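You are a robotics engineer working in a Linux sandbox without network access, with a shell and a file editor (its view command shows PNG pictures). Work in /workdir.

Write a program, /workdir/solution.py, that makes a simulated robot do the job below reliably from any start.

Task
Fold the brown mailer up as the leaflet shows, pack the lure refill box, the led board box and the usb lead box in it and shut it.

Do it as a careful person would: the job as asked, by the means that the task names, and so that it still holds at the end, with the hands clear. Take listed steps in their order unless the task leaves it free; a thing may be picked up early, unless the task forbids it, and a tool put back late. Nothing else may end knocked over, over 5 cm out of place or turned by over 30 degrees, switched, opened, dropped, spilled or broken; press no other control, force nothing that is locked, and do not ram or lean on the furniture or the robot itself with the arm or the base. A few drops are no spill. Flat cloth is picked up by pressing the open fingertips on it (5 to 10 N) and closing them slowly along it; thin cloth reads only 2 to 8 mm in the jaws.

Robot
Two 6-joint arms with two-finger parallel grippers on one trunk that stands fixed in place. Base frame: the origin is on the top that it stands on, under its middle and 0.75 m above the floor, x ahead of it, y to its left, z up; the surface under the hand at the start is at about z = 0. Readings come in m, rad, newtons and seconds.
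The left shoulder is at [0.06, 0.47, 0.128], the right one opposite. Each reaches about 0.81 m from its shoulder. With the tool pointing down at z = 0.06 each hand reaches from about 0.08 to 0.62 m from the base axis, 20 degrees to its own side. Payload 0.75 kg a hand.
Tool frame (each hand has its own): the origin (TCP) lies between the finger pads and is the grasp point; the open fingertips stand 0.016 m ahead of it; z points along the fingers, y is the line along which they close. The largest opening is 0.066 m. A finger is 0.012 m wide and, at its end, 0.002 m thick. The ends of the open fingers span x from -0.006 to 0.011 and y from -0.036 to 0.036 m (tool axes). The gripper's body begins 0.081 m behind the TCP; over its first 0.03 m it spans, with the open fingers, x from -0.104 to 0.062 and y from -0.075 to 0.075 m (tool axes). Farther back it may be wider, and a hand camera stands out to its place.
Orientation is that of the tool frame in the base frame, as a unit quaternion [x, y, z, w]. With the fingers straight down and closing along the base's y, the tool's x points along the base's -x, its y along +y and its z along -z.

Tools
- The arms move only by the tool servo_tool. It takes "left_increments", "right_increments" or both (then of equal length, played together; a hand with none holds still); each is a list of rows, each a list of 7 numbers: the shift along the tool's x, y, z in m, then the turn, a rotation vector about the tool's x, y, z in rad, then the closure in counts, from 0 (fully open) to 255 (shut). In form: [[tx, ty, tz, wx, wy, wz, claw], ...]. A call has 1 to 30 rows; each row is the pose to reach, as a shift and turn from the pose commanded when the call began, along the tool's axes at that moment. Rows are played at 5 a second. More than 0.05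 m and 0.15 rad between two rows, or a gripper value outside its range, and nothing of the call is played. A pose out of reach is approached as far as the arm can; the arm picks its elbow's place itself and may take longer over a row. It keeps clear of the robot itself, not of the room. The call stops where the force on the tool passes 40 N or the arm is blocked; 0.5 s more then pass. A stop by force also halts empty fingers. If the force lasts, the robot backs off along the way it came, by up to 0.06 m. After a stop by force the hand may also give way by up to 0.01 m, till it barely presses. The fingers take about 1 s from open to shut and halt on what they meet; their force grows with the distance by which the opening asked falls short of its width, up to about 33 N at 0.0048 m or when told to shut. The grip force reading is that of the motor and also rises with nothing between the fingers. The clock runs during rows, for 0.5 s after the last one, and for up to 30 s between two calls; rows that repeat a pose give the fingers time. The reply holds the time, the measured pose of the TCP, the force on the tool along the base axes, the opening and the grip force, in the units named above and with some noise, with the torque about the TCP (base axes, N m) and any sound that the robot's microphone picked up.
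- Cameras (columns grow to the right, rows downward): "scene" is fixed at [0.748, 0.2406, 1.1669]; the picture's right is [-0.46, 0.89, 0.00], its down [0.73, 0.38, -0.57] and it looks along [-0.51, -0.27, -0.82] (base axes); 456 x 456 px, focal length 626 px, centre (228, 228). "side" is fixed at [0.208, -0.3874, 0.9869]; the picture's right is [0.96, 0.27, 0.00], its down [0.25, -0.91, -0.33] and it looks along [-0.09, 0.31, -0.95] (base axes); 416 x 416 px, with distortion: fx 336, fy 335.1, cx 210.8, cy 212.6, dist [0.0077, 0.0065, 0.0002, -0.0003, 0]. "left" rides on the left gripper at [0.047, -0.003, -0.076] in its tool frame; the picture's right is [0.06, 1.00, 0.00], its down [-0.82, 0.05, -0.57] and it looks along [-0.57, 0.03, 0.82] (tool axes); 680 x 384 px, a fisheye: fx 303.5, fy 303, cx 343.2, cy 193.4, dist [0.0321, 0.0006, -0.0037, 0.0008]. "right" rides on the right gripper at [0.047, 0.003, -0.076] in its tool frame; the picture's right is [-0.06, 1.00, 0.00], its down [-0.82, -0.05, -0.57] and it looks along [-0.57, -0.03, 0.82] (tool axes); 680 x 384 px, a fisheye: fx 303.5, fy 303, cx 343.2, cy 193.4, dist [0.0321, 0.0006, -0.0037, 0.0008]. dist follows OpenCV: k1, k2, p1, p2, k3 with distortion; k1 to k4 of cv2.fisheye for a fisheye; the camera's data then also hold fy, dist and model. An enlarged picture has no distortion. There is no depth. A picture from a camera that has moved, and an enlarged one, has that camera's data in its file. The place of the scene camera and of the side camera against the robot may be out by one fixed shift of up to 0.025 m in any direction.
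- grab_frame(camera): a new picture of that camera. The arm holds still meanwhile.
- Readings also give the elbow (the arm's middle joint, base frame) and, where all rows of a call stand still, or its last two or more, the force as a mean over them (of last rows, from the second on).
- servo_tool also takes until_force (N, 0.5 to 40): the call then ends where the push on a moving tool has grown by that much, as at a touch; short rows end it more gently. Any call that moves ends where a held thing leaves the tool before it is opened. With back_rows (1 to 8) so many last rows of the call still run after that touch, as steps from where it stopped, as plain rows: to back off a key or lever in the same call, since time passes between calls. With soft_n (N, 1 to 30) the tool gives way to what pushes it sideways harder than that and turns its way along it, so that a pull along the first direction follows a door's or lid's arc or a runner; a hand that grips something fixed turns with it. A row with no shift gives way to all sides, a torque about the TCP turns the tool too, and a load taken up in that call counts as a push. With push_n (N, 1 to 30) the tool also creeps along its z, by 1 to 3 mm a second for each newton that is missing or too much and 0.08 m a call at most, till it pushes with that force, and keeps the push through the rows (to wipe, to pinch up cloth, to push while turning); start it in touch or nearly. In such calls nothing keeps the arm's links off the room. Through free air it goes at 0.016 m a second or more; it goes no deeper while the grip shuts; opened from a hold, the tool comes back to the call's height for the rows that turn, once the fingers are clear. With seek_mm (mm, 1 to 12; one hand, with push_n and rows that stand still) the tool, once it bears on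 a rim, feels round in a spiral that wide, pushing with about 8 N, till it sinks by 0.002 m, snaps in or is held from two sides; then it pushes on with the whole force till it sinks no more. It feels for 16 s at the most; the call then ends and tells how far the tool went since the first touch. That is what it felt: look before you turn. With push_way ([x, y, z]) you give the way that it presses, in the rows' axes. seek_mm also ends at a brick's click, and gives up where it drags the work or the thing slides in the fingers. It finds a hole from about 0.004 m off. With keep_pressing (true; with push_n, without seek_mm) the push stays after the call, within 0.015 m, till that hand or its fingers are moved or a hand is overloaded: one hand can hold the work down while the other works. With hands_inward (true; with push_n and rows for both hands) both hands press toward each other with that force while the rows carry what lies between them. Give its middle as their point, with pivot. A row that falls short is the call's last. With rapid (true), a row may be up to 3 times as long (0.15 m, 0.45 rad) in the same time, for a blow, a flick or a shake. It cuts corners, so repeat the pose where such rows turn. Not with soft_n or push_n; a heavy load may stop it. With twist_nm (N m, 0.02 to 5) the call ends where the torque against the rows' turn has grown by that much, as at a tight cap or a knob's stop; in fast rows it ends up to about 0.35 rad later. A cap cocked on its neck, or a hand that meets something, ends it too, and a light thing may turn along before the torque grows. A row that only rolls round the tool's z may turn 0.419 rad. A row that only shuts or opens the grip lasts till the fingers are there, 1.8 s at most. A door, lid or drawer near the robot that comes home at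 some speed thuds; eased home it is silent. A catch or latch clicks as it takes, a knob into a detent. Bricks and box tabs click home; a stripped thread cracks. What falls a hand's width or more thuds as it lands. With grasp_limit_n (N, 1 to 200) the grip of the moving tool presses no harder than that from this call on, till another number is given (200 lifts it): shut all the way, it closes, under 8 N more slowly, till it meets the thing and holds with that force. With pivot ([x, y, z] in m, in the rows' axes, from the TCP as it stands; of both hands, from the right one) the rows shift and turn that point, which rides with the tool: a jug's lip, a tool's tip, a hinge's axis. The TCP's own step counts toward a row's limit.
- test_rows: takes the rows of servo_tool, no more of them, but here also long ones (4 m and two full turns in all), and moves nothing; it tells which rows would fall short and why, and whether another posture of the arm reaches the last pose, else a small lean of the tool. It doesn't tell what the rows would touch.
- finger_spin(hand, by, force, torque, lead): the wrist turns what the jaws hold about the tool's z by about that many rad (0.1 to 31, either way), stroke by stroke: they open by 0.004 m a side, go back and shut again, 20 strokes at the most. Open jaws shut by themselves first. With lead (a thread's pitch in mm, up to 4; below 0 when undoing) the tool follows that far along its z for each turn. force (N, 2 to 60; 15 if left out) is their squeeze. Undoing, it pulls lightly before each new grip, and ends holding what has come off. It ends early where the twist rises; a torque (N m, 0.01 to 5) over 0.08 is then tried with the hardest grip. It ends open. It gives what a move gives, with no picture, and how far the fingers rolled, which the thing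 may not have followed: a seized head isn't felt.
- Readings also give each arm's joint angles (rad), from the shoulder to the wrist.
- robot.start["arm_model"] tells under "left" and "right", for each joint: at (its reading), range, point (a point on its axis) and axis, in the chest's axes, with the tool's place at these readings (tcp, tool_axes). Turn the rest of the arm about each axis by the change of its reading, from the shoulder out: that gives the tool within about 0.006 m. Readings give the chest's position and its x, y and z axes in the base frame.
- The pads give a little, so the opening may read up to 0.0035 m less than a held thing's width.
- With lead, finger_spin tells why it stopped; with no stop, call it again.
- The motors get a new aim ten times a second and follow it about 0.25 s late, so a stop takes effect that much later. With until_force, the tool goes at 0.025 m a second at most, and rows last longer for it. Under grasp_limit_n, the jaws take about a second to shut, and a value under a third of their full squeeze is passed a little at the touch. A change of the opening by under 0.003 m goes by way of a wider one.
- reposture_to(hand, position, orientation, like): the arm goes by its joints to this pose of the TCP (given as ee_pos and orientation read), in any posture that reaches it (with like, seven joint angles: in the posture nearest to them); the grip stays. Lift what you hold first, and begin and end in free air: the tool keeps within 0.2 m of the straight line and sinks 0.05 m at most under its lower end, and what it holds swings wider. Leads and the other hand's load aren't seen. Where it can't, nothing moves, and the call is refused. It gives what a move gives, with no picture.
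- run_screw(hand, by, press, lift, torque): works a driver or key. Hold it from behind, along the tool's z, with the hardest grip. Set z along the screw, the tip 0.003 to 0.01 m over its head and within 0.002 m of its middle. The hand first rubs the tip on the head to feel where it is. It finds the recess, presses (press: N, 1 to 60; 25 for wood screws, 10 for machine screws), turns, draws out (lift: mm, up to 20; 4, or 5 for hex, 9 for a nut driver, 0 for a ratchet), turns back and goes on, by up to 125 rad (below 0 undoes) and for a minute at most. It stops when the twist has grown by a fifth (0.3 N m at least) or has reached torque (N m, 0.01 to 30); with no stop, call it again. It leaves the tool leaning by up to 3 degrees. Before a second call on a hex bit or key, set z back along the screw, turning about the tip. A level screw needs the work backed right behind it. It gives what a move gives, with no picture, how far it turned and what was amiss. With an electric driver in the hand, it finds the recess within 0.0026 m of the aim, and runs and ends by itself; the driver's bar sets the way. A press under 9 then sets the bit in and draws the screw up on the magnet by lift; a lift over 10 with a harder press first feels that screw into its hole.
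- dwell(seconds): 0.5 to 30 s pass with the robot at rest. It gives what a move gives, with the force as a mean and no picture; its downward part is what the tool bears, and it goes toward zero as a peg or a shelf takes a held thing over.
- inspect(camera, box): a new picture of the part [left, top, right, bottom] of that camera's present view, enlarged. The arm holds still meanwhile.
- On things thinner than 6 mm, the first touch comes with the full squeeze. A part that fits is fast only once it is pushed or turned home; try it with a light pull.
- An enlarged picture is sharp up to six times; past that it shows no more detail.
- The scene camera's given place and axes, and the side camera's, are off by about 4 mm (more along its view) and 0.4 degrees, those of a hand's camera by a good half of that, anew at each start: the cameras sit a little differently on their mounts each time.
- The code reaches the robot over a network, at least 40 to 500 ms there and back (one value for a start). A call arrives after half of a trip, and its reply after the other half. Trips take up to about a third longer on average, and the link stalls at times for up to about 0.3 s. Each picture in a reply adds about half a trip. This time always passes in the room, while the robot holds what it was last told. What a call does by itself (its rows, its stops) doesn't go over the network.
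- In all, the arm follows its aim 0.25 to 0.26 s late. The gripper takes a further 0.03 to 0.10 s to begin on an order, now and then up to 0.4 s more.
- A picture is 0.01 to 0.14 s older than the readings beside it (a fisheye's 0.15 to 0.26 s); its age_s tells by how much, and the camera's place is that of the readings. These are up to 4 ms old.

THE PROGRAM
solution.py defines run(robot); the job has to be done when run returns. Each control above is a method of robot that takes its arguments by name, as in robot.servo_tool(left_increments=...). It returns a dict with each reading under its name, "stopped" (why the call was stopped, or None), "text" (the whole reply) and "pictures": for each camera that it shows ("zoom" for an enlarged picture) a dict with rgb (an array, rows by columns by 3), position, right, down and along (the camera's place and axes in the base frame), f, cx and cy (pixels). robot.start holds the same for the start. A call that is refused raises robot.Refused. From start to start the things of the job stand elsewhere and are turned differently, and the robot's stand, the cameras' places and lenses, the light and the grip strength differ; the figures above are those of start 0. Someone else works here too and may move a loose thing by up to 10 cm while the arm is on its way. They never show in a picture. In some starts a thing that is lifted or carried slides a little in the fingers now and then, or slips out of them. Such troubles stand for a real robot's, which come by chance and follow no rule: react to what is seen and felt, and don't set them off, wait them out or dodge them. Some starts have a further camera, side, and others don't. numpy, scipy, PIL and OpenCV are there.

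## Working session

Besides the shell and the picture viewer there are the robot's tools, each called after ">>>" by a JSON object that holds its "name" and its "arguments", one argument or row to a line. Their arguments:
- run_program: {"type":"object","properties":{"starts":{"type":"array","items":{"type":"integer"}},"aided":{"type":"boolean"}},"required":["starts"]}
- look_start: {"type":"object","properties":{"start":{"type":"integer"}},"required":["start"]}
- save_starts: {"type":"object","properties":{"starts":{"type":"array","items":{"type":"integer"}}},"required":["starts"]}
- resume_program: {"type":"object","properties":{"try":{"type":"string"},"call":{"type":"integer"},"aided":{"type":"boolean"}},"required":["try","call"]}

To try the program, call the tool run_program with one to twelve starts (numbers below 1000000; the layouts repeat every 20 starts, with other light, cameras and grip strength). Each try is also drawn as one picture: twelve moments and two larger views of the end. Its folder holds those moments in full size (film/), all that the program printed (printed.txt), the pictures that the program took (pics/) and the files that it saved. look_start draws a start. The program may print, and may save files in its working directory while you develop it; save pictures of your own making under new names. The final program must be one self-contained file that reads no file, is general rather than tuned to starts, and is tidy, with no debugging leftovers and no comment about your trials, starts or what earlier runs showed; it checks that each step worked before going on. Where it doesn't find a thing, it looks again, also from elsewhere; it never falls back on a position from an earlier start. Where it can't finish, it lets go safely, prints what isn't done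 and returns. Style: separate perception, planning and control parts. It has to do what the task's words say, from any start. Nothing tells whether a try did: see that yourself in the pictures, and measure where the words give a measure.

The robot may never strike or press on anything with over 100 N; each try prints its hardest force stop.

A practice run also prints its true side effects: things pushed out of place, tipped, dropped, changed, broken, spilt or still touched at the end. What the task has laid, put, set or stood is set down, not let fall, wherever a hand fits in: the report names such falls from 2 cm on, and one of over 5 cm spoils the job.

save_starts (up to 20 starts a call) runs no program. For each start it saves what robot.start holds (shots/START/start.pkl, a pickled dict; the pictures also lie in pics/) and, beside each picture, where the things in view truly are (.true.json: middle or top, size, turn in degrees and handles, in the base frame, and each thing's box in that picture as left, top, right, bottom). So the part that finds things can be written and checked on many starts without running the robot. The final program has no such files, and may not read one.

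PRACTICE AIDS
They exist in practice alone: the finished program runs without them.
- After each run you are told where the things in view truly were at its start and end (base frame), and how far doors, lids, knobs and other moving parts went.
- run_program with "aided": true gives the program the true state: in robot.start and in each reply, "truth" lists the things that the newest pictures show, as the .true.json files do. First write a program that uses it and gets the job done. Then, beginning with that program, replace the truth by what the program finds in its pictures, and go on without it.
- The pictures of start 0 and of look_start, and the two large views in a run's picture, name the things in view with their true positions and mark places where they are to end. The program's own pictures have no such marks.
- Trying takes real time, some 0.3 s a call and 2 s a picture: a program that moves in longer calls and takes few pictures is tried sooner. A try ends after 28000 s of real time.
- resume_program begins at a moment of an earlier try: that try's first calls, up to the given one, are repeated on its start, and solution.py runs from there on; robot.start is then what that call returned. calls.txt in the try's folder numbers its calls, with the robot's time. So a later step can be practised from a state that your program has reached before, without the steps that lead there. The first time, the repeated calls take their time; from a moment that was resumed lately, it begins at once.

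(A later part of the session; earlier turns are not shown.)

```bash
cd /workdir && sed -n 1,420p src/e_strokes.py
```

```text
# ---- Strokes: what a hand does to the mailer, laid out in the mailer's own frame ----

TUCKED = 66
SIDE_WALL = ("outer", "top", "inner", "front ear", "back ear")
YIELDING = vec(*(2 if name[0] == "wing" else name in ("lid", "tuck") for name in NAMES))


class Shape:
    """The mailer folded in some way, in its own frame. A hand may brush the lid aside by so many millimetres."""

    def __init__(self, folds, place=np.eye(4), brush=0):
        self.folds, self.place, self.brush = folds, place, brush
        self.frames = Mailer(place, folds).frames()

    def degrees(self, name):
        return float(np.degrees(self.folds[name]))

    def but(self, changes):
        """The same with some creases at other angles, given in degrees."""
        return Shape({**self.folds, **{name: rad(angle) for name, angle in changes.items()}}, self.place, self.brush)

    def rocked(self, s, degrees):
        """The same tilted so that side s goes up, with its lowest point just off the table."""
        tilt = pose(turn(-s * rad(degrees) * Y))
        return Shape(self.folds, pose(p=(5 - apply(tilt, card_points(self.frames))[:, 2].min()) * Z) @ tilt, self.brush)

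    def toward(self, changes, count):
        """The shapes on the way from this one to those changes."""
        return [self.but({name: (1 - share) * self.degrees(name) + share * angle for name, angle in changes.items()})
                for share in np.linspace(0, 1, count)]

    def at(self, name, reach, along, depth=0.0):
        """Points given from a panel's hinge: toward its end, along the hinge, and off its middle plane (inward)."""
        panel = PANELS[name]
        return apply(self.frames[name], panel.hinge + scaled(reach, panel.outward) + scaled(along, panel.axis) + scaled(depth, Z))

    def way(self, name, direction):
        return self.frames[name][:3, :3] @ direction

    def cloud(self):
        """Points on the card and their panels; of what lies flat only a few, sunk out of the fingertips' way."""
        points = card_points(self.frames)
        raised = points[:, 2] > 6
        return (np.vstack([points[raised], points[~raised][::40] - 9 * Z]),
                np.append(CARD_PANELS[raised], CARD_PANELS[~raised][::40]))

    def behind(self, names, R, reach, along, opening=0.0, finger=0, gap=0.0):
        """Where a fingertip is when it just touches the first panel's outer face there, or its flank any of the panels."""
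        normal, spot = self.way(names[0], Z), self.at(names[0], reach, along, -CARD / 2)
        rim = np.vstack([apply(self.frames[name], EDGES.point[EDGES.panel == NAMES.index(name)] - CARD / 2 * Z) for name in names])
        local = ((rim - spot[..., None, :]) @ R + finger_end(opening, finger)[..., None, :]).astype(np.float32)
        depth = tip_extent(R, normal)
        for normals, offsets in list(zip(PIECE_NORMALS, piece_offsets(opening)))[:len(FINGERS):2]:
            slope = (normal @ R @ normals.T).astype(np.float32).T[..., None] + 1e-9
            passes = (offsets.astype(np.float32)[:, None, None] - np.moveaxis(local @ normals.T.astype(np.float32), -1, 0)) / slope
            enters, leaves = np.where(slope < 0, passes, -np.inf).max(0), np.where(slope > 0, passes, np.inf).min(0)
            depth = np.maximum(depth, np.where(enters < leaves, leaves, 0).max(-1))
        return spot - scaled(depth + gap, normal)


Phase = namedtuple("Phase", "leg shape opening force squeeze touching")


class Strokes:
    """Many ways to do one thing: the phases are common to all, the tool's poses differ."""

    MARGINS = vec(*[2] * len(FINGERS), *[8] * len(PALM))

    def __init__(self, touches, ways, costs, grip=(200, 200), wait=0, stride=9.0):
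        """grip limits the jaws' force as they take hold, and afterward; wait is how many seconds the crease is held.

        stride is how far the tool goes in one row while it folds.
        """
        self.touches, self.ways, self.costs = np.array([name in touches for name in NAMES]), ways, costs
        self.grip, self.wait, self.stride = grip, wait, stride
        self.phases, self.poses, self.verdicts = [], [], {}

    def add(self, leg, shape, R, point, opening, finger=0, force=NO_FORCE, squeeze=0.0, touching=True):
        """A phase with the end of one finger's pad (finger -1 or 1, 0 for between both) at the point."""
        self.poses.append(stack_poses(R, point - (R @ finger_end(opening, finger)[..., None])[..., 0]))
        self.phases.append(Phase(leg, shape, opening, force, squeeze, touching))

    def tools(self):
        return np.stack(self.poses, 1)

    def openings(self):
        return vec(*(phase.opening for phase in self.phases))

    def above_table(self):
        lows = np.min([hand_lows(tools, phase.opening) for tools, phase in zip(self.poses, self.phases)], 0)
        return (lows[:, :len(FINGERS)].min(1) > -2.5) & (lows[:, len(FINGERS):].min(1) > 8)

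    def clears(self, index, cloud=None):
        """Whether the hand keeps off all card but what its fingers are to touch; while it holds, off the card in the cloud."""
        for i, (tool, phase) in list(enumerate(zip(self.tools[index], self.phases)))[::-1]:
            points, panels = cloud if cloud and i >= self.holding[0] else phase.shape.cloud
            gaps = hand_distances(tool, phase.opening, points) + phase.shape.brush * YIELDING[panels]
            if phase.touching:
                gaps[:len(FINGERS), self.touches[panels]] = np.inf
            if (gaps.min(1) < self.MARGINS).any():
                return False
        return True

    def sound(self, index):
        if index not in self.verdicts:
            self.verdicts[index] = self.above_table[index] and self.clears(index)
        return self.verdicts[index]

    def swept(self, count=None):
        """The card in all shapes that it takes during the first so many phases."""
        clouds = [shape.cloud for shape in {id(phase.shape): phase.shape for phase in self.phases[:count]}.values()]
        points, panels = (np.concatenate(part) for part in zip(*clouds))
        kept = np.unique(np.round(points / 7) @ vec(1, 1e3, 1e6), return_index=True)[1]
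        return points[kept], panels[kept]

    def holding(self):
        """The phase in which a holding hand stays while the other works."""
        return [max(i for i, phase in enumerate(self.phases) if phase.leg in ("grip", "down", "shift"))]

    def shape_after(self, leg):
        return [phase.shape for phase in self.phases if phase.leg == leg][-1]

    def left_at(self, leg):
        """The shape in which the card comes to rest if the stroke is broken off in this leg."""
        first, reached = self.phases[0].shape, self.shape_after(leg)
        return first.but({name: max(settled(reached.degrees(name)), first.degrees(name)) for name in CREASES})

    def pressed(self, index, place):
        """Where the fingertips are while the hand presses down."""
        return [apply(place @ tool, finger_end(phase.opening, finger)) for tool, phase in zip(self.tools[index], self.phases)
                if phase.force[2] < -8 for finger in SIDES]

    def keys(self, index, place, *legs):
        return [Key(place @ tool, phase.opening, place[:3, :3] @ phase.force, phase.squeeze)
                for tool, phase in zip(self.tools[index], self.phases) if phase.leg in legs]


def combinations(**options):
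    """All combinations of the options, as a record array."""
    return np.rec.fromarrays([grid.ravel() for grid in np.meshgrid(*options.values())], names=list(options))


def finger_end(opening, finger):
    return vec(TIP_X, 0, TIP) + scaled(finger * opening / 2, Y)


def leaning(outward, out, aside, flip):
    """Tools that close along `outward` and lean that way by `out` and along the crease by `aside` degrees."""
    out, aside = rad(out), rad(aside)
    up = scaled(np.cos(aside), scaled(np.cos(out), Z) + scaled(np.sin(out), outward)) + scaled(np.sin(aside), np.cross(outward, Z))
    closing = scaled(flip, scaled(np.cos(out), outward) - scaled(np.sin(out), Z))
    return np.stack([np.cross(up, closing), closing, -up], -1)


def pointing(azimuth, lean, roll):
    """Tools whose hand leans toward the azimuth; all in degrees."""
    return spin(2, rad(azimuth)) @ spin(1, rad(lean)) @ spin(2, rad(roll)) @ np.diag([-1.0, 1, -1])


def tip_extent(R, direction):
    """How far the shut fingers' end stands out from its middle in a direction."""
    return np.abs(direction @ R) @ vec(6, 2.3, 0)


def settled(degrees):
    """About where a crease comes to rest after being folded so far."""
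    return max(0.62 * degrees - 8, 0)


def stand_on(strokes, shape, R, anvil, opening, height, press):
    """The phases in which the inner fingertip comes straight down on the card from a height."""
    inner = -strokes.ways.flip
    strokes.add("hover", shape, R, anvil + height * Z, opening, inner)
    strokes.add("near", shape, R, anvil + 4 * Z, opening, inner)
    strokes.add("set", shape, R, anvil, opening, inner, press / 5)
    strokes.add("set", shape, R, anvil, opening, inner, press)


def on_card(panel, ways, reach):
    """Where a fingertip stands on the flat card, so far from a panel's hinge."""
    return panel.hinge + scaled(ways.along, panel.axis) + reach * panel.outward + scaled(CARD / 2 + 6 * np.abs(np.sin(rad(ways.aside))), Z)


def pries(shape, tilt, press, inside):
    """Raise the flat front wall by an ear, which is gripped across: the inner fingertip drops into the slit behind it.

    That fingertip is set down so far inside the slit, with the hand tilted outward by some degrees.
    As the slit clings to it, the other one levers it out in the end.
    """
    panel, press, slit, width, lean, lever = PANELS["front"], -press * Z, 3.8, 56.4, 50, 13
    ways = combinations(along=(-103, 103), aside=(-32, -20, -10, 0, 10, 20, 32), flip=(-1, 1))
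    touches = ["front", "floor", *((part, s) for part in ("front ear", "outer") for s in SIDES)]
    strokes = Strokes(touches, ways, np.abs(np.abs(ways.aside) - 12) / 40, grip=(25, 21), stride=3)
    R, inner, rest = leaning(-Y, tilt, ways.aside, ways.flip), -ways.flip, settled(lean)

    def on_ear(wall, reach):
        return on_card(panel, ways, reach * np.cos(rad(wall))) + (reach * np.sin(rad(wall)) - 1) * Z

    def add(leg, wall, hand, point, opening, finger=inner, **more):
        strokes.add(leg, shape.but({"front": wall}), turn(panel.axis * rad(hand)) @ R, point, opening, finger, **more)

    stand_on(strokes, shape, R, on_card(panel, ways, slit - inside), OPEN, 16, press)
    for leg, angle in [("grip", 0)] * 4 + [("fold", angle) for angle in (1, 1.5, 2, 3, 5, *np.linspace(10, lean, 5))]:
        add(leg, angle, angle, on_ear(angle, slit), width, force=press, squeeze=14)
    for opening in (63, 63, lever):
        add("open", rest, lean, on_ear(lean, slit), opening, force=press / 4)
    for hand, lift in ((rest, 0), (-10, 1), (-10, 5), (-5, 35)):
        add("leave", rest, hand, on_ear(rest, slit + lever) + lift * Z, lever, -inner)
    return strokes


def scissors(shape, name, places, lean, grip):
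    """One fingertip stands on a raised panel's crease while the other grips its end; then the hand rolls over.

    A panel that already stands steeply slides up the finger as the jaws shut, till it is pinched.
    """
    panel, start, press = PANELS[name], shape.degrees(name), -15 * Z
    length, steep = panel.length, start > 32
    seat = max(length * np.cos(rad(start)) - 59.5, -0.8)
    after = shape.but({name: settled(lean + (78 if steep else start))})

    def span(lead):
        return max(length * (np.cos(rad(lead)) - 0.15 * np.sin(rad(lead))) - seat, 2)

    def add(leg, angle):
        lead = start + (90 - start) * steep * angle / lean
        turned, rolled = shape.but({name: lead + angle}), turn(panel.axis * rad(angle)) @ R
        point = anvil + 2.3 * np.sin(rad(angle)) * Z
        strokes.add(leg, turned, rolled, point, span(lead), inner, press, 12)
        return turned, rolled, point, span(lead)

    ways = combinations(along=places, aside=(-32, -16, 0, 16, 32), flip=(-1, 1))
    strokes = Strokes([name, panel.parent], ways, np.abs(ways.aside) / 40, grip=(grip, grip), stride=9 if steep else 3)
    R, inner, anvil = leaning(panel.outward, 0, ways.aside, ways.flip), -ways.flip, on_card(panel, ways, seat)
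    stand_on(strokes, shape, R, anvil, min(span(start) + 22, 65), 14 + length * np.sin(rad(start)), press)
    add("grip", 0)
    add("fold", lean / 3)
    add("fold", lean * 2 / 3)
    turned, R, point, opening = add("fold", lean)
    strokes.add("open", turned, R, point, opening, inner, press / 3)
    strokes.add("open", turned, R, point, OPEN, inner, press / 3)
    strokes.add("leave", after, R, point + 3 * Z, OPEN, inner)
    strokes.add("leave", after, R, point + 10 * Z - (50 if steep else 25) * R[..., 2], OPEN, inner)
    return strokes


def cracks(shape, name, places, angle):
    """Like a nutcracker: one fingertip stands well inside a raised wall, the other presses the wall down toward it."""
    panel, start, press, lean = PANELS[name], shape.degrees(name), -15 * Z, 32
    inside = min(58 - panel.length * np.cos(rad(start)), 44)
    ways = combinations(along=places, aside=(-32, -16, 0, 16, 32), flip=(-1, 1))
    strokes = Strokes([name, panel.parent], ways, np.abs(ways.aside) / 40, wait=10)
    after = shape.but({name: settled(angle) + 2})

    def span(wall, hand):
        wall, between = rad(wall), rad(wall - hand)
        at_tip = (inside * np.sin(wall) + CARD / 2) / np.sin(between)
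        at_end = inside * np.cos(rad(hand)) + panel.length * (np.cos(between) - 0.14 * np.sin(between))
        return min(max(at_tip, at_end), 65)

    def add(leg, shape, hand, opening, **more):
        strokes.add(leg, shape, leaning(panel.outward, -hand, ways.aside, ways.flip), anvil, opening, -ways.flip, **more)

    anvil = on_card(panel, ways, -inside)
    stand_on(strokes, shape, leaning(panel.outward, 0, ways.aside, ways.flip), anvil, 65, 77, press)
    for wall, hand in ((max(start, 85), lean / 2), (100, lean), (125, lean), (angle, lean)):
        add("fold", shape.but({name: wall}), hand, span(wall, hand), force=press, squeeze=3.0 * (wall > 100))
    add("open", shape.but({name: 125}), lean, span(125, lean), force=press / 2)
    add("open", after, lean, 65, force=press / 4)
    add("leave", after, 10, 65, force=press / 8)
    anvil = anvil + 75 * Z
    add("leave", after, 10, 65)
    return strokes


def pinches(shape, name, places, course, asides=range(-45, 46, 15), thickness=CARD):
    """Pinch a panel's end and lead it through a course of legs, shapes and forces."""
    panel, depth, wide = PANELS[name], 23 - thickness, thickness + 23
    ways = combinations(along=places, aside=asides, flip=(-1, 1))
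    strokes = Strokes([name] if thickness == CARD else [(part, name[1]) for part in SIDE_WALL], ways, np.abs(ways.aside) / 60)
    held, grasp = leaning(panel.outward, 90, ways.aside, ways.flip), (name, panel.length - depth, ways.along, (thickness - CARD) / 2)
    R, spot = shape.way(name, held), shape.at(*grasp)
    strokes.add("hover", shape, R, spot - scaled(depth - 2 + 26 / np.cos(rad(ways.aside)), R[..., 2]), wide, touching=False)
    strokes.add("near", shape, R, spot, wide)
    for leg, led, force in [("grip", shape, NO_FORCE), *course]:
        R, spot = led.way(name, held), led.at(*grasp)
        strokes.add(leg, led, R, spot, thickness, force=force, squeeze=9)
    strokes.add("open", led, R, spot, wide + 10)
    strokes.add("leave", led, R, spot - 45 * R[..., 2], wide + 10)
    return strokes


def then_straddle(strokes, shape, push):
    """Go on from pinches of the front wall: the outer finger stays against it, and the inner comes down on the floor."""
    del strokes.phases[-2:], strokes.poses[-2:]
    ways = strokes.ways
    R, anvil = leaning(-Y, 0, ways.aside, ways.flip), on_card(PANELS["front"], ways, -61)
    for leg, ahead, height, share in (("shift", 4, 40, 0), ("shift", 1, 8, 0), ("shift", 0, 0, 0.3), ("shift", 0, 0, 1),
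                                      ("leave", 3, 5, 0), ("leave", 14, 40, 0), ("leave", 14, 80, 0)):
        strokes.add(leg, shape, R, anvil - ahead * Y - scaled(height / -R[:, 2, 2], R[..., 2]), OPEN, -ways.flip, -share * push * Z)
    return strokes


def slip_under(strokes, shape, R, tip, aside):
    """The phases in which the shut fingers come down beside flat card, and go in under it once it is rocked up."""
    strokes.add("hover", shape, R, tip + 1.25 * aside + 20 * Z, 0, touching=False)
    strokes.add("near", shape, R, tip + aside, 0, touching=False)


def pushes(shape, crease, angle, names, spots, leans, wait=0, lifted=None, follows=(0, 0.25, 0.5), gives=0, rest=None, push=0):
    """Fold a crease to an angle by pushing on the first of the named panels from behind with the shut fingers.

    spots gives the fingertips' place on the panel (reach, along) for angles of the crease.
    Where the panel lies flat, lifted is the shape in which it rests on the fingers at first.
    The hand turns along with the panel by one of the shares in follows; the panel's parent gives by some degrees.
    Over the last stretch the arm adds a push of so many newtons.
    """
    first, name, parent = lifted or shape, names[0], PANELS[crease].parent
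    start, hinge = first.degrees(crease), shape.way(crease, PANELS[crease].axis)
    way, after = first.toward({crease: angle}, 8), shape.but({crease: rest or max(settled(angle - 6), start)})
    if gives:
        way = [pushed.but({parent: min(shape.degrees(parent), 85) + gives * np.cos(pushed.folds[crease])}) for pushed in way]
        after = after.but({parent: min(shape.degrees(parent), 76)})
    ways = combinations(azimuth=range(0, 360, 15), lean=leans, roll=range(0, 360, 45), follow=follows, rise=(0, 20)[:1 + bool(gives)])

    def turned(pushed):
        share = (pushed.degrees(crease) - start) / (angle - start)
        follow = Rotation.from_rotvec(scaled(ways.follow * share * rad(angle - start), hinge)).as_matrix()
        return follow @ pointing(ways.azimuth, ways.lean - ways.rise * max(share, 0) ** 2, ways.roll)

    def spot(pushed):
        return [np.interp(pushed.degrees(crease), list(spots), part) for part in zip(*spots.values())]

    fingers = np.array([turned(pushed)[..., 2] for pushed in way])
    facing = np.array([z @ pushed.way(name, Z) for z, pushed in zip(fingers, way)])
    outward = np.sign(spot(first)[1]) * shape.way(name, PANELS[name].axis)
    from_side = fingers[0] @ outward < -0.45 if len(names) > 1 else True
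    apt = from_side & (facing.min(0) > (-0.45 if len(names) > 1 else -0.3)) & (facing[-1] > -0.25) & (fingers.max(0)[:, 2] < -0.2)
    ways, facing = ways[apt], facing[[0, -1]][:, apt]
    strokes = Strokes([*names, crease], ways, ways.lean / 200 + ways.follow / 4 + 0.5 * ramp(facing, 0.2, -0.45).sum(0), wait=wait)

    def tips(pushed, gap=0.0):
        return turned(pushed), pushed.behind(names, turned(pushed), *spot(pushed), gap=gap)

    def add(leg, pushed, gap=0.0, back=0.0):
        R, tip = tips(pushed, gap)
        force = push * ramp(pushed.degrees(crease), angle - 30, angle) * pushed.way(name, Z)
        strokes.add(leg, pushed, R, tip - back * R[..., 2], 0, force=force, touching=not gap)

    if lifted:
        slip_under(strokes, shape, *tips(lifted), 24 * outward + 28 * Y)
        add("near", lifted)
    else:
        add("hover", shape, 9, 35)
        add("near", shape, 9)
    for pushed in way[1:]:
        add("fold", pushed)
    for pushed in way[-2::-1]:
        if pushed.folds[crease] > after.folds[crease]:
            add("back", pushed)
    add("back", after, 12)
    add("leave", after, 14, 35)
    return strokes


def rolls(shape, s, lifted=None):
    """Raise a side wall and roll its inner wall in: one finger pushes the inner wall round, the other backs the outer.

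    The push comes close to the inner wall's root, so that the top strip's crease gives first and the strip caps the ears.
    """
    outer, top, inner, ears = ("outer", s), ("top", s), ("inner", s), [("front ear", s), ("back ear", s)]
    first = lifted or shape
    start, bent = first.degrees(outer), first.degrees(top) + first.degrees(inner)
    ways = combinations(along=(-24, -12, 0, 12, 24), aside=(-30, -20, -10, 0, 10, 20, 30), flip=(-1, 1))
    strokes = Strokes([outer, top, inner, *ears], ways, np.abs(ways.aside) / 50 + np.abs(ways.along) / 100)

    def tips(raised, rolled, lean, reach, gap=0.0):
        strip = np.interp(rolled, (bent, max(bent + 1, 102)), (first.degrees(top), 90))
        now = shape.but({outer: raised, top: strip, inner: rolled - strip, **dict.fromkeys(ears if raised > 80 else (), 90)})
        R = leaning(s * X, lean, ways.aside, ways.flip)
        tip, outward = now.behind([inner], R, reach, ways.along, gap=gap), now.way(inner, s * X)
        return now, R, tip + scaled(np.maximum(tip_extent(R, Z) + 4 - tip[:, 2], 0) / max(outward[2], 0.3), outward)

    def add(leg, raised, rolled, lean, reach, opening=None, gap=0.0, back=0.0):
        now, R, tip = tips(raised, rolled, lean, reach, gap)
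        if opening is None:
            opening = min((OUTER_X + 2.5 - np.median(s * tip[:, 0])) / np.cos(rad(lean)), OPEN)
        strokes.add(leg, now, R, tip - back * R[..., 2], opening, -ways.flip, touching=not gap)
        return now, R

    reach = np.interp(start + bent, (35, 70), (42, 34))
    if lifted:
        slip_under(strokes, shape, *tips(start, bent, 46, reach)[1:], 32 * s * X)
        add("near", start, bent, 46, reach, 0)
    else:
        add("hover", start, bent, 46, reach, 0, gap=4, back=30)
        add("near", start, bent, 46, reach, 0, gap=4)
    for raised, opening in zip(np.linspace(start, 90, 6)[1:], (0, 0, 15, 40, 55)):
        add("raise", raised, bent + 6, 48 - raised / 12, 40 - raised / 5.5, opening)
    for rolled, opening in zip(np.linspace(bent + 6, max(bent + 12, 98), 4)[1:], (55, 50, None)):
        add("fold", 90, rolled, 42 - rolled / 12, 24, opening)
    add("fold", 90, 112, 24, 28)
    add("finish", 90, 130, 15, 36)
    add("finish", 90, 146, 7, 45)
    done = add("finish", 90, 159, 0, 51)[0].but({top: 90, inner: 90})
    middle = done.at(outer, 14, ways.along, (TOP_X - INNER_X) / -2)

    def clamp(leg, lean, opening, shift=NO_FORCE, **more):
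        strokes.add(leg, done, leaning(s * X, lean, ways.aside, ways.flip), middle + shift, opening, **more)

    for leg, lean, push in (("clamp", 0, 0), ("latch", 3, 0), ("latch", -10, 10), ("latch", -3, 4)):
        clamp(leg, lean, 10, force=-push * Z, squeeze=10)
    clamp("ease", 0, 15)
```

```bash
cd /workdir && sed -n 420,703p src/e_strokes.py
```

```text
    clamp("ease", 0, 15)
    clamp("open", 0, 30)
    clamp("open", 0, OPEN, 14 * s * X + 12 * Z)
    clamp("leave", 0, OPEN, 14 * s * X + 69 * Z)
    return strokes


def presses(shape, xs, ys, push=16.0, leans=(0, 16, 32, 46), turns=range(0, 360, 45), level=CARD, opening=0, leg="grip"):
    """Hold the mailer by pressing the fingertips on card that lies flat, or on top of a side wall."""
    ways = combinations(x=xs, y=ys, azimuth=range(0, 360, 30), lean=leans, roll=(0, 180) if opening else turns)
    ways = ways[(ways.lean > 0) | (ways.azimuth == 0) | bool(opening)]
    strokes = Strokes([(part, s) for part in SIDE_WALL for s in SIDES] * (level > CARD), ways, ways.lean / 80)
    R = pointing(ways.azimuth, ways.lean, ways.roll)
    tip = np.column_stack([ways.x, ways.y, level + tip_extent(R, Z)])
    strokes.add("hover", shape, R, tip + 12 * Z - 25 * R[..., 2], opening)
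    strokes.add("near", shape, R, tip + 5 * Z, opening)
    strokes.add("set", shape, R, tip, opening, force=-push / 5 * Z)
    strokes.add(leg, shape, R, tip, opening, force=-push * Z)
    strokes.add("leave", shape, R, tip + 5 * Z, opening)
    strokes.add("leave", shape, R, tip + 12 * Z - 25 * R[..., 2], opening)
    return strokes


def backstops(shape):
    """Keep the mailer from sliding back by standing the open fingertips against its back wall; one of them, if the hand is swung aside."""
    ways = combinations(x=(-24, 0, 24), lean=(44, 50, 56), swing=(-40, -20, 0, 20, 40), flip=(-1, 1))
    strokes = Strokes(["back"], ways, np.abs(ways.x) / 100 + np.abs(ways.swing) / 80 + 0.3 * (ways.swing != 0))
    R = spin(2, rad(ways.swing)) @ leaning(X, 0, -ways.lean, ways.flip)
    tips = shape.at("back", 45, ways.x, -CARD / 2) + scaled(tip_extent(R, Y), Y)
    for leg, gap, back in (("hover", 10, 30), ("near", 6, 0), ("grip", -1.5, 0), ("leave", 10, 30)):
        strokes.add(leg, shape, R, tips + gap * Y - back * R[..., 2], OPEN, -np.sign(ways.swing) * ways.flip)
    return strokes


def clasps(shape, name, angle, reaches, y, asides, wait, gives=0, upright=-90):
    """Fold a flap onto its panel: one finger pushes it round, the other goes behind the panel, and the jaws close on both.

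    y tells where the fingertips are in the flat blank. The hand leans from the side toward the blank's end by one of the asides.
    reaches are the fingertip's first and last distance from the crease; the panel gives way by some millimetres at first.
    A panel that stands at less than `upright` degrees is brought up to that between the jaws.
    """
    s, parent = name[1], PANELS[name].parent
    start, rest = shape.degrees(name), settled(angle)
    ways = combinations(aside=asides, swing=(0, 14, 28), flip=(-1, 1))
    strokes = Strokes([name, parent], ways, np.abs(ways.aside - asides[1]) / 80 + 0.6 * (ways.aside > 80) + ways.swing / 60, wait=wait)
    square = leaning(s * X, 90, -s * np.sign(y) * ways.aside, ways.flip)
    low, high = shape.degrees(parent), max(shape.degrees(parent), upright)

    def add(leg, folded, gap=0.0, back=0.0):
        now = shape.but({name: folded, parent: np.interp(folded, (45, 120), (low, high)) if leg == "fold" else (low + high) / 2 if leg == "back" else low})
        off = np.interp(folded, (30, 120, 160), (22, 6, -2)) + ways.swing * ramp(folded, 90, 0)
        R = shape.but({parent: high}).way(parent, square @ spin(0, ways.flip * rad(off)))
        reach = np.interp(folded, (30, 120), reaches)
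        tip = now.behind([name], R, reach, -s * y, gap=gap) if folded < 125 else now.at(name, reach, -s * y, -CARD / 2)
        tip = tip + (leg == "fold") * gives * ramp(folded, 110, 30) * shape.way(parent, Z)
        height = reach * np.sin(rad(folded)) + CARD
        opening = min(ramp(folded, 25, 60) * (height + 24 * ramp(folded, 140, 100) + gap), OPEN)
        strokes.add(leg, now, R, tip - back * R[..., 2], opening, -ways.flip, squeeze=1.5 * (folded > 125), touching=not gap)

    add("hover", start, 9, 40)
    add("near", start, 9)
    for folded in (15, 30, 45, 60, 80, 100, 120, 140):
        if folded > start + 5:
            add("fold", folded)
    add("fold", angle)
    for folded in (140, 120):
        add("back", folded)
    add("back", rest, 8)
    add("leave", rest, 10, 40)
    return strokes


def lid_angle(shape):
    """How far the lid has come down from upright, in degrees."""
    return shape.degrees("back") + shape.degrees("lid") - 90


def closes(shape, extra):
    """Bring the lid down with one fingertip, while the other bends the tuck flap and leads it in behind the front wall.

    The first fingertip then presses the lid home.
    """
    ways = combinations(along=(-30, 0, 30), aside=(-30, -15, 0, 15, 30), flip=(-1, 1))
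    strokes = Strokes(["tuck", "lid", "front"], ways, np.abs(ways.aside) / 50 + np.abs(ways.along) / 100, wait=20, stride=7)
    first, bent, span = lid_angle(shape), shape.degrees("tuck"), 44

    def add(leg, lid, tuck, lean, name, reach, opening, pushes=(0, 0), gap=0.0):
        now, R = shape.but({"lid": lid + 90 - shape.degrees("back"), "tuck": tuck}), leaning(-Y, lean, ways.aside, ways.flip)
        tip = now.at(name, reach, ways.along, -CARD / 2) + scaled(6 * np.abs(np.sin(rad(ways.aside))) + gap, Z)
        force = pushes[0] * now.way("lid", Z) + pushes[1] * now.way("tuck", Z)
        strokes.add(leg, now, R, tip, opening, ways.flip if name == "tuck" else -ways.flip, force)

    def lead(leg, lid, tuck, reach=33, **more):
        both_touch = lid - np.degrees(np.arccos((reach * np.sin(rad(tuck)) + CARD / 2) / span))
        add(leg, lid, tuck, max(both_touch, -12), "tuck", reach, span, **more)

    def press(leg, lid, lean, **more):
        add(leg, lid, 92, lean, "lid", 64, 60, **more)

    if first < TUCKED:
        lead("hover", first, bent, gap=45)
        lead("near", first, bent, gap=9)
        for lid, tuck, pushes in ((first + 8, 65, (0, 2)), (25, 88, (1, 3)), (36, 92, (2, 3)), (46, 104, (2, 4))):
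            lead("fold", min(max(lid, first + 4), 52), max(tuck, bent + 15), pushes=pushes)
        for lid, tuck, reach in ((55, 117, 33), (64, 118, 32), (71, 114, 29)):
            lead("fold", lid, tuck + extra, reach, pushes=(4, 6))
        press("fold", 73, 2, pushes=(3, 0))
    else:
        press("hover", first, -8, gap=35)
        press("near", first, -8, gap=6)
    for lid, lean, push in ((83, -6, 5), (91, -8, 10 + extra / 2)):
        if lid > first:
            press("fold", lid, lean, pushes=(push, 0))
    press("open", 90, -8, gap=4)
    press("leave", 90, -8, gap=50)
    return strokes


GRASPS = combinations(aside=range(14, 39, 3), flip=(-1, 1))


def picks(parcel, grasps):
    """Lift a small box by its long sides, or stand the fingertips on it to drag it; laid out in that box's frame."""
    strokes = Strokes([], grasps, np.abs(grasps.aside - 20) / 20 + (grasps.flip < 0), grip=(15, 15))
    R, tips = leaning(X, 0, grasps.aside, grasps.flip), 5 * Z
    for leg, back, ahead in (("hover", 85, 32), ("near", 28, 0), ("set", 0, 0)):
        strokes.add(leg, None, R, tips + R @ vec(ahead, 0, -back), OPEN)
    for leg, back in (("grip", 0), ("leave", 85)):
        strokes.add(leg, None, R, tips - back * R[..., 2], parcel.size[0], squeeze=OPEN)
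    for leg, height, push in (("over", 12, 0), ("press", 0, 11)):
        strokes.add(leg, None, R, scaled(parcel.size[2] + tip_extent(R, Z) + height, Z), 24, force=-push * Z)
    return strokes


def elbow_room(parcel, place, neighbours, support):
    """Where a box has to be dragged for the open fingers to fit between it and its neighbours; None if they do, or nowhere."""
    def gap(shift, spots):
        points = apply(place, spots + shift)
        return min((box_gap(apply(inverse(at), points)[:, :2], other.size[:2] / 2).min() for other, at in neighbours), default=np.inf)

    fingers, rim = vec(*((s * x, y, 0) for s in SIDES for x in (34, 40) for y in (-10, 10))), rim_spots(parcel.size[:2] / 2, 0, 0, 6)
    if gap(0, fingers) > 4:
        return None
    for reach in (32, 45, 60):
        shifts = [shift for shift in reach * spin(2, rad(np.arange(0, 360, 15))) @ X
                  if min(gap(shift / 2, rim), gap(shift, rim)) > min(gap(0, rim), 2) - 2
                  and abs(support((place @ pose(p=shift + 12 * unit(shift)))[None])[0] - place[2, 3]) < 1]
        best = max(shifts, key=lambda shift: gap(shift, fingers), default=None)
        if best is not None and gap(best, fingers) > 14:
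            return place @ pose(p=best)
    return None


def stows(shape, parcel, level, grasps):
    """Set a small box down in the middle of the mailer, which is filled up to a level. The lid may give way a little."""
    strokes = Strokes([], grasps, np.zeros(len(grasps)))
    R, tips = leaning(X, 0, grasps.aside, grasps.flip), vec(0, 4, level + 5)
    shape, above = shape.but({"lid": 83 - shape.degrees("back")}), WALL + 28 - level
    for leg, height in (("hover", above), ("near", 10), ("set", -1.5)):
        strokes.add(leg, shape, R, tips + height * Z, parcel.size[0], squeeze=OPEN)
    for leg, height in (("open", 0), ("leave", above)):
        strokes.add(leg, shape, R, tips + height * Z, OPEN)
    return strokes


# ---- Which arm plays which stroke, and where the mailer has to stand for it ----

class Choice(namedtuple("Choice", "cost side strokes index joints")):
    def keys(self, place, *legs):
        return self.strokes.keys(self.index, place, *legs)


Plan = namedtuple("Plan", "cost work hold")


def comfort(q):
    """The cost of playing each row of postures; infinite where the arm cannot."""
    room = joint_room(q).min(-1)
    smooth = np.abs(np.diff(q, axis=-2)).max((-1, -2), initial=0) < 1.3
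    cramped = ramp(q[..., 2].max(-1), 2.2, 2.6)
    return np.where((room > 0) & smooth, 2 * ramp(room, 0.45, 0) ** 2 + ramp(q[..., 4].min(-1), 0.8, 0.2) + 1.5 * cramped, np.inf)


class Step:
    """The strokes that would do one step, and the holds of which the other hand has to take one."""

    def __init__(self, strokes, holds=None, sides=tuple(SHOULDERS)):
        self.strokes, self.holds, self.sides = strokes, holds, sides
        self.held = len(list(itertools.takewhile(lambda phase: phase.leg != "finish", strokes.phases)))
        self.swept = strokes.swept()
        first = strokes.phases[0].shape.frames
        moves = [any(np.abs(phase.shape.frames[name] - first[name]).max() > 0.01 for phase in strokes.phases) for name in NAMES]
        self.moving = self.swept[0][np.array(moves if any(moves) else strokes.touches)[self.swept[1]] & (self.swept[0][:, 2] > 0)]
        if holds and any(phase.leg == "rock" for phase in holds.phases):
            points = holds.shape_after("rock").cloud[0]
            self.moving = np.vstack([self.moving, points[points[:, 2] > 0]])
        while_held = strokes.swept(self.held)
        self.hold_clears = functools.cache(lambda index: holds.above_table[index] and holds.clears(index, while_held))

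    def pairings(self):
        """The holding hand's phases, each with those of the working hand that go with it."""
        legs = [phase.leg for phase in self.strokes.phases[:self.held]]
        meanwhile = {"rock": ("hover", "near"), "down": ("near",)}
        last = self.holds.holding[0]
        return [(last, np.array(legs) != "")] + [(i, np.isin(legs, meanwhile[phase.leg]))
                                                 for i, phase in enumerate(self.holds.phases[:last]) if phase.leg in meanwhile]

    def varied(self, rng, amount):
        """The same with the costs shuffled a little, so that what has failed isn't simply repeated."""
        for strokes in filter(None, (self.strokes, self.holds)):
            strokes.costs = strokes.costs + amount * (rng.random(len(strokes.ways)) - 0.3)
        return self

    @staticmethod
    def playable(strokes, chain, place):
        indices = np.flatnonzero(strokes.above_table)
        q = chain.joints(place @ strokes.tools[indices])
        costs = comfort(q) + strokes.costs[indices]
        for i in np.argsort(costs)[:np.isfinite(costs).sum()]:
            yield Choice(costs[i], chain.side, strokes, indices[i], q[i])

    def room_left(self, room, places):
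        """How far the moving card stays from the fixed things, and the fingertips from the table's rim."""
        tips = self.strokes.tools[0] @ vec(0, 0, TIP, 1)
        spots = np.vstack([PANELS["floor"].outline, tips[tips[:, 2] < 12, :2]])
        return np.minimum(room.card_gap(places, self.moving), room.support(places, spots) + 20)

    def choose(self, chains, room, place, margin=0):
        """The best stroke and arm for it with the mailer at this place, and a hold that keeps out of its way."""
        def free(choice):
            return (room.arm_gap(chains[choice.side], choice.joints, choice.strokes.openings, coarse=True).min() > 10 + margin
                    and room.bears(choice.strokes.pressed(choice.index, place), margin))

        if self.room_left(room, place[None])[0] < -3:
            return None
        options = heapq.merge(*(self.playable(self.strokes, chains[side], place) for side in self.sides), key=lambda c: c.cost)
        grips, best = {}, None
        for work in itertools.islice((c for c in options if self.strokes.sound(c.index) and free(c)), 10):
            if self.holds is None:
                return Plan(work.cost, work, None)
            if best and work.cost > best.work.cost + 0.3:
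                break
            other = OTHER[work.side]
            if other not in grips:
                grips[other] = (c for c in self.playable(self.holds, chains[other], place) if self.hold_clears(c.index) and free(c))
            grips[other], holds = itertools.tee(grips[other])
            body = Body(chains[work.side], work.joints[:self.held], self.strokes.openings[:self.held])
            for hold in itertools.islice(holds, 120):
                if best and work.cost + hold.cost > best.cost:
                    break
                if all(body.gaps(Body(chains[other], hold.joints[[i]], self.holds.openings[i]))[meanwhile].min() > 26 + margin
                       for i, meanwhile in self.pairings):
                    best = Plan(work.cost + hold.cost, work, hold)
        return best

    def promise(self, chains, places):
        """For many places at once, about what the step would cost there if only the arms' reach counted."""
        def least(strokes, good, phases):
            if strokes is None:
                return dict.fromkeys(chains, 0)
            order = np.random.default_rng(0).permutation(np.flatnonzero(strokes.above_table))
            picked = list(itertools.islice(filter(good, order), 30))
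            tools = strokes.tools[picked][:, phases]
            return {side: np.concatenate([
                (comfort(chain.joints(part[:, None, None] @ tools)[..., None, :]).max(-1) + strokes.costs[picked]).min(-1, initial=np.inf)
                for part in np.array_split(places, len(places) // 200 + 1)]) for side, chain in chains.items()}

        last = max(i for i, phase in enumerate(self.strokes.phases) if phase.leg in ("fold", "finish", "set"))
        works, holds = least(self.strokes, self.strokes.sound, [1, (1 + last) // 2, last]), least(self.holds, self.hold_clears, [2])
        return np.min([works[side] + holds[OTHER[side]] for side in self.sides], 0)


class Stowing(Step):
    """A step for the arm that has to fetch a box first, for which it needs room beside the mailer."""

    def __init__(self, strokes, side, source):
        super().__init__(strokes, sides=[side])
        self.source = source

    def room_left(self, room, places):
        spots = (np.linalg.inv(places) @ self.source)[:, :2, 3]
        needed = np.where(self.swept[0][::5, 2] > WALL + 10, 150, 75)
        return (cdist(spots, self.swept[0][::5, :2]) - needed).min(1)
```

```bash
cd /workdir && cat src/g_bench.py; W=250 ./sm 059 46
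```

```text
RAISED = vec(0, -0.6, 1.6, 0, 2.05, 0)
CREDIBLE, SPOTTED = 0.7, 0.5


class Bench:
    """Moves the arms about safely and looks at things; holds what is known of the scene.

    mailer is the mailer as it should be now, and seen as it was last measured; level is how high it is filled.
    firm holds the angles of the creases that latched tabs keep as they are.
    """

    def __init__(self, robot):
        self.robot, self.driver = robot, Driver(robot)
        self.arms = self.driver.arms
        self.calibration, self.room, self.mailer, self.seen = Calibration(), None, None, None
        self.firsts = {name: View(picture, name, self.arms[name].read_q if name in SHOULDERS else None)
                       for name, picture in robot.start["pictures"].items()}
        self.fixed = [name for name in self.firsts if name not in SHOULDERS]
        self.first_hands = [arm.tool[:3, 3] for arm in self.arms.values()]
        self.level, self.firm, self.slips = CARD, {}, {}
        self.rng = np.random.default_rng(1)

    @property
    def chains(self):
        return {side: arm.chain for side, arm in self.arms.items()}

    @property
    def shape(self):
        return Shape(self.mailer.folds)

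    @property
    def card(self):
        return card_points(self.mailer.frames())

    def place_for(self, side):
        """Where an arm has to take the mailer to be, by what its own camera showed last."""
        return pose(p=-self.slips.get(side, np.zeros(3))) @ self.mailer.place

    # ---- Travelling ----

    def surroundings(self, side, other_at=None):
        other = self.arms[OTHER[side]]
        q, opening = other_at or (other.q, other.opening)
        return Surroundings(self.arms[side].chain, self.room, self.card, Body(other.chain, q[None], opening))

    def routes(self, goals, order, clearance):
        """Waypoints for the arms if they go to their goals (posture and opening) in this order, or None."""
        ways = {}
        for side in order:
            arm, (goal, opening) = self.arms[side], goals[side]
            around = self.surroundings(side, goals[OTHER[side]] if ways else None)
            if len(order) > 1 and not ways and Body(arm.chain, goal[None], opening).gaps(around.other)[0] < 70:
                return None
            ways[side] = around.route(arm.wanted, goal, (arm.grip, opening), clearance + 22 * arm.loaded, self.rng)
            if ways[side] is None:
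                return None
        return ways

    def travel(self, goals, clearances=(25, 8)):
        """Bring one arm or both to their goals; tells whether there was a way."""
        options = itertools.product(clearances, itertools.permutations(goals))
        ways = next(filter(None, (self.routes(goals, order, clearance) for clearance, order in options)), None)
        for side, waypoints in (ways or {}).items():
            if not self.driver.swing(side, waypoints, goals[side][1]):
                self.back_off(side)
                return False
        return ways is not None

    def back_off(self, side, opening=None):
        """Draw a hand back along its fingers and a little up."""
        arm = self.arms[side]
        tool, opening = arm.tool, arm.opening if opening is None else opening
        drawn = nudged(tool, vec(*(10 * Z - 45 * tool[:3, 2]), 0, 0, 0))
        self.driver.follow(side, [Key(tool, opening), Key(drawn if joint_room(arm.chain.joints(drawn)) > -0.1 else tool, opening)])

    def parked(self, side):
        """The arm drawn up high, out of the scene camera's way and with its own camera toward the mailer."""
        chain, middle = self.arms[side].chain, self.mailer.place[:3, 3]
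        way, swerves = middle - SHOULDERS[side], vec(0, -0.5, 0.5, -1, 1)
        q = RAISED + np.outer(np.clip(np.arctan2(way[1], way[0]) + swerves, -2.1, 2.1), np.eye(6)[0])
        way = middle - chain.tool(q)[:, :3, 3]
        q[:, 5] = wrap(q[:, 0] - np.arctan2(way[:, 1], way[:, 0]))
        eye = self.calibration.camera(self.firsts["scene"])[:3, 3]
        balls = np.concatenate([chain.spheres(q), (chain.tool(q) @ vec((0, 0, -40, 1), (0, 0, -120, 1)).T)[:, :3].swapaxes(1, 2)], 1) - eye
        misses = np.linalg.norm(np.cross(balls[:, :, None], unit(self.card[::25] - eye)), axis=-1)
        return q[np.argmin(np.mean(misses.min(1) < 75, 1) + 0.06 * np.abs(swerves))]

    def is_parked(self, side):
        arm = self.arms[side]
        return np.abs(arm.wanted - self.parked(side)).max() < 0.3 and arm.grip == OPEN

    def park(self, *sides):
        for _ in range(3):
            goals = {side: (self.parked(side), OPEN) for side in sides if not self.is_parked(side)}
            if not goals or self.travel(goals):
                return
            for side in goals:
                self.back_off(side)
        raise Trouble("an arm finds no way out")

    # ---- Looking ----

    def pixels(self, source, points):
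        """Where the points would now lie in a camera's whole picture, and that picture's size."""
        whole = self.firsts[source]
        camera = whole.pose
        if source in SHOULDERS:
            camera = self.arms[source].tool @ inverse(Chain(source).tool(whole.read_q)) @ whole.read_pose
        return whole.project(points, camera), vec(*whole.size)

    def shoot(self, source, points=None):
        """A view from a camera; enlarged round the points, if any are given and they leave room for that."""
        pixels, size = self.pixels(source, np.zeros((1, 3)) if points is None else points)
        low, high = pixels.min(0), pixels.max(0)
        half = max(0.56 * (high - low).max(), 40)
        if points is None or half > 0.55 * size.min():
            picture = self.robot.grab_frame(camera=source)["pictures"][source]
        else:
            half = min(half, size.min() / 2)
            middle = np.clip((low + high) / 2, half, size - half)
            box = [int(v) for v in (*(middle - half), *(middle + half))]
            picture = self.robot.inspect(camera=source, box=box)["pictures"]["zoom"]
        view = View(picture, source, self.arms[source].read_q if source in SHOULDERS else None)
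        view.pose = self.calibration.camera(view)
        view.hide_robot([(arm.chain, arm.q, arm.opening, arm.loaded) for arm in self.arms.values()], source)
        return view

    def glance(self, sources, *creases):
        """Measure the mailer with these cameras as the arms stand; tells whether it was made out, with these creases about as expected."""
        sight = measure([self.shoot(source, self.card) for source in sources], self.mailer, self.seen, self.firm)
        needed = CREDIBLE + (0.09 if creases else -0.1 * (self.mailer.offset(sight.mailer) < 6))
        surprise = max((abs(sight.mailer.folds[name] - self.mailer.folds[name]) for name in creases), default=0)
        if sight.share < needed or sight.doubtful(creases) or surprise > rad(30):
            return False
        self.mailer, self.seen, self.slips = sight.mailer, sight.mailer, sight.slips
        return True

    def make_out(self, views):
        """The best fit to the views: of the mailer as expected or as it was before, on its floor or tipped, there or moved far."""
        def guesses():
            shapes = [self.mailer] if self.mailer is self.seen else [self.mailer, self.seen.folded(self.firm)]
            shapes += [shape.folded({"tipped": not shape.folds.get("tipped")}) for shape in shapes if 0 < shape.folds["back"] < rad(65)]
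            yield self.mailer, self.seen
            yield from ((shape, shape) for shape in shapes if shape.folds.get("tipped") != self.mailer.folds.get("tipped"))
            for shape in shapes if best.share < 0.7 else ():
                found = relocate(views, shape)
                yield found, self.seen.moved(found.place) if shape is self.mailer else found
            yield best.mailer, best.mailer

        best = None
        for guess in guesses():
            best = max(filter(None, (best, measure(views, *guess, self.firm))), key=lambda sight: sight.share)
            if best.share >= 0.85:
                break
        return best

    def observe(self, *creases):
        """Measure the mailer with the arms out of the way, and from elsewhere till the creases are certain."""
        self.park(*SHOULDERS)
        views = [self.shoot(source, self.card) for source in ("scene", *SHOULDERS)]
        for attempt in range(5):
            sight = self.make_out(views)
            if sight.share >= CREDIBLE:
                self.mailer = sight.mailer
                if not sight.doubtful(creases) or attempt >= 2:
                    self.seen, self.slips = self.mailer, {}
                    return
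            points = self.card[CARD_PANELS == NAMES.index((sight.doubtful(creases) or ["floor"])[0])]
            views.append(self.peer(points, [view.pose[:3, 3] for view in views], self.card))
        raise Trouble("the mailer cannot be made out")

    def peer(self, points, eyes, framed):
        """A hand camera's view of the points, from a free place that shows them and is far from the eyes used so far."""
        options = []
        for side, chain in self.chains.items():
            q = viewpoints(chain, points.mean(0), (260, 380), (0, 60), 300, self.rng)[:25]
            for posture in q[self.surroundings(side).gaps(q, OPEN) > 50] if len(q) else ():
                eye = apply(chain.tool(posture), CAMERA_AT)
                shown = np.mean(first_hit(self.mailer.frames(), eye, points)[1] > 0.98)
                options.append((shown * min(cdist([eye], eyes).min(), 250), side, posture))
        for _, side, posture in sorted(options, key=lambda option: -option[0])[:4]:
            if self.travel({side: (posture, OPEN)}, (25,)):
                view = self.shoot(side, framed)
                self.park(side)
                return view
        raise Trouble("no hand can get a better look")

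    def is_inside(self, places):
        return box_gap(apply(inverse(self.mailer.place), places[..., :3, 3])[..., :2], vec(OUTER_X, BACK_Y)) < 0

    def support(self, places):
        """The height of what a small box would stand on at these places."""
        on_board = box_gap(apply(inverse(self.room.board), places[..., :3, 3])[..., :2], BOARD_SIZE[:2] / 2) < 0
        return np.where(self.is_inside(places), self.level, BOARD_SIZE[2] * on_board)

    def neighbours(self, view, parcel, place):
        """The boxes still to be packed after this one that show close to it, each with its place."""
        others = PARCELS[[other.name for other in PARCELS].index(parcel.name) + 1:]
        sought = [(other, find_parcel([view], other, place, 88, self.support)) for other in others]
        return [(other, found.place) for other, found in sought if found.score > 0.8 * SPOTTED]

    def locate(self, parcel, near):
        """The place of a small box; the search widens round a pose, with ever more views."""
        region = near[:3, 3] * vec(1, 1, 0) + rim_spots(vec(130, 130), 0, 20, 3)
        views = [self.shoot(source, region) for source in self.fixed]
        for attempt, reach in enumerate((130, 200, 200, 300, 300)):
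            if attempt == 1:
                self.park(*SHOULDERS)
                views = [self.shoot(source) for source in self.firsts]
            elif attempt:
                views.append(self.peer(region, [view.pose[:3, 3] for view in views], None))
            found = find_parcel(views, parcel, near, reach, self.support)
            if found.score > SPOTTED:
                return found.place
        raise Trouble(f"the {parcel.name} is not to be found")

    # ---- Getting to know the scene ----

    def survey(self):
        """Draw the arms up, find blank, board and leaflet, and calibrate arms and cameras against the blank."""
        for side, arm in self.arms.items():
            self.driver.swing(side, [np.append(arm.q[0], RAISED[1:])], OPEN)
        for _ in range(3):
            views = [self.shoot(source) for source in self.fixed]
            self.mailer = self.seen = Mailer(self.search(views, find_blank, "the mailer's blank"))
            for side in SHOULDERS:
                self.driver.swing(side, [self.parked(side)], OPEN)
                views.append(self.shoot(side))
            self.furnish(views)
            if self.calibrate():
                for view in views:
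                    view.pose = self.calibration.camera(view)
                return self.furnish(views)
        raise Trouble("the cameras cannot be calibrated against the blank")

    def search(self, views, finder, what):
        """The place of a thing; while the views don't show it, the raised hands look round and add more."""
        for waist, side in [*itertools.product((0, 0.9, -0.9, 1.9, -1.9), SHOULDERS), (None, None)]:
            found = finder(views)
            if found.score > (0.6 if side else 0.4):
                return found.place
            if side:
                inward = -np.sign(SHOULDERS[side][1])
                self.driver.swing(side, [np.append(np.clip(inward + waist, -2.15, 2.15), RAISED[1:])], OPEN)
                views.append(self.shoot(side))
        raise Trouble(f"{what} is not to be found")

    def furnish(self, views):
        board = self.search(views, functools.partial(find_board, blank=self.mailer), "the board")
        leaflet = self.search(views, functools.partial(find_leaflet, blank=self.mailer), "the leaflet")
        self.room = Room(self.mailer.place, board, leaflet, self.first_hands)

    def calibrate(self):
        """Look at the flat blank from many postures; tells whether all went well and the blank lay still."""
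        def use(view):
            self.calibration.sight(view, self.mailer)
            self.mailer = self.seen = self.calibration.solve(self.mailer)
            for name, arm in self.arms.items():
                arm.chain = Chain(name, self.calibration.errors[name])

        self.calibration = Calibration()
        for source in self.fixed:
            use(self.shoot(source, self.card))
        for side, arm in self.arms.items():
            visited = []
            while self.calibration.count(side) < 7 and len(visited) < self.calibration.count(side) + 5:
                visited.append(self.fresh_viewpoint(side, visited))
                if self.travel({side: (visited[-1], OPEN)}, (25,)):
                    use(self.shoot(side))
            self.park(side)
        before = self.mailer
        return min(map(self.calibration.count, SHOULDERS)) == 7 and self.glance(self.fixed) and before.offset(self.mailer) < 5

    def fresh_viewpoint(self, side, visited):
        """A free posture that shows the blank and differs most from the visited ones."""
        chain, around = self.arms[side].chain, self.surroundings(side)
        targets = apply(self.mailer.place, self.rng.uniform((-70, -20, 0), (70, 110, 0), (3000, 3)))
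        farthest = 300 if visited else 380
        q = viewpoints(chain, targets, (farthest - 110, farthest), (0, 55), len(targets), self.rng)
        scale = vec(3, 2, 2, 1.5, 1.5, 0.7)
        novelty = cdist(q * scale, np.array(visited) * scale).min(1) if visited else -np.abs(q - self.parked(side)).sum(1)
        for candidate in q[np.argsort(-np.minimum(novelty, 2.2) - 0.2 * self.rng.random(len(q)))]:
            if around.gaps(candidate[None], OPEN)[0] > 55:
                return candidate
        raise Trouble(f"the {side} hand cannot get a look at the blank")
== cal call 43 t=83 16 @15:51:30 
pry up, front 0.28 R:-103,-20,-1 == FW=8 call 52 t=105 18 @15:52:04 
lift, front 0.9 R:30,-16,-1 == FW=25 call 61 t=118 19 @15:52:24 
lift, front 1.31 R:62,-16,-1 TEXT 68 [parted == FW=47 call 72 t=134 20 @15:52:50 
lift, front 1.3 R:62,-16,-1 TEXT 77 [r4 r F 43 N [77] set STOPPED r tip [-60.4 -85. 1.7] == FW=48 call 80 t=145 21 @15:53:07 
lift, front 0.97 R:30,-16,-1 == FW=66 call 90 t=163 22 @15:53:38 
overfold, front 0.15 R:-45,0,-1 TEXT 97 [r2 r F 45 N [97] back+open+leave STOPPED r tip [ 46.1 -37.7 10.8] == FW=84 call 105 t=196 24 @15:54:34 
 slide R:40,0,-1 [ 90.8 -181.9 52.4] -> [ 230.8 -101.9 -177.6] 14 
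lift, back 1.1 R:135,52,315,0,0 L:60,-12,-1 == FW=85 BW=42 call 131 t=259 28 @15:56:10 
 slide R:-40,0,1 [ 216.4 -89.9 -179.1] -> [ 216.4 -229.9 -109.1] 9 
overfold, back 3.04 R:45,58,90,0,0 L:x=-158,y=0,180,40,180 TEXT 153 [r13 r F 40 N [153] fold STOPPED r tip [51.5 13.3 41.4] == FW=84 BW=69 call 165 t=321 41 @15:58:02 
 slide R:40,0,1 [ 193.4 -216.9 -118.5] -> [233.4 -76.9 11.5] 14 
overfold, back 2.25 L:45,48,225,0,0 R:x=-158,y=0,210,40,180 == FW=82 BW=88 RBE=-14 call 187 t=381 51 @15:59:37 
 slide R:40,0,-1 [229. -78.7 9.8] -> [ 209. -158.7 139.8] 15 
fold, back ear, -1 1.55 R:180,58,90,0.3,20 L:x=125,y=-20,240,0,0 == FW=83 BW=70 LBE=92 RBE=-14 call 214 t=437 59 @16:01:09 
fold, front ear, -1 1.35 R:75,0,1 L:x=125,y=-20,60,0,180 == FW=76 BW=71 LFE=93 LBE=93 RBE=-13 call 232 t=468 63 @16:02:07 
 slide R:-40,0,1 [ 200.3 -149.1 140.2] -> [ 200.3 -189.1 -69.8] 16 
fold, back ear, 1 3.93 R:15,58,180,0.3,20 L:x=-125,y=-20,180,16,180 == FW=73 BW=69 LFE=93 LBE=93 RBE=87 call 254 t=522 73 @16:03:37 
 slide R:-40,0,1 [ 198. -182. -69.5] -> [238. -62. -19.5] 7 
fold, front ear, 1 0.18 R:60,0,-1 L:x=-45,y=0,0,0,180 == FW=77 BW=71 LFE=93 LBE=91 RFE=93 RBE=87 RWT=5 call 276 t=569 79 @16:04:53 
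right, back 1.0 L:165,38,180,0,0 R:x=45,y=-20,270,16,90 == FW=78 BW=89 LFE=92 LBE=90 RFE=93 RBE=87 RWT=5 call 289 t=595 81 @16:05:32 
 slide R:-40,0,-1 [243. -61.3 -20.4] -> [ 203. -201.3 109.6] 14 
roll, inner, -1 1.06 R:0,-20,-1 L:-45,-24,1 TEXT 318 [heard: click, click] == FW=86 BW=86 LFE=90 LBE=90 LOW=90 LWT=80 LIW=99 RFE=96 RBE=89 RWT=3 call 323 t=656 87 @16:07:17 
 slide R:40,0,-1 [ 207.1 -190.2 108.4] -> [ 207.1 -110.2 38.4] 13 
 slide R:40,0,-1 [ 207.9 -110. 38.1] -> [ 127.9 -110. 28.1] 6 
roll, inner, 1 2.2 L:12,0,1 R:60,0,1 TEXT 356 [the left forearm leant on something, up to 9 N] TEXT 357 [the left forearm leant on something, up to 10 N] TEXT 359 [the left forearm leant on something, up to 27 N] TEXT 361 [heard: click, click] TEXT 3
```

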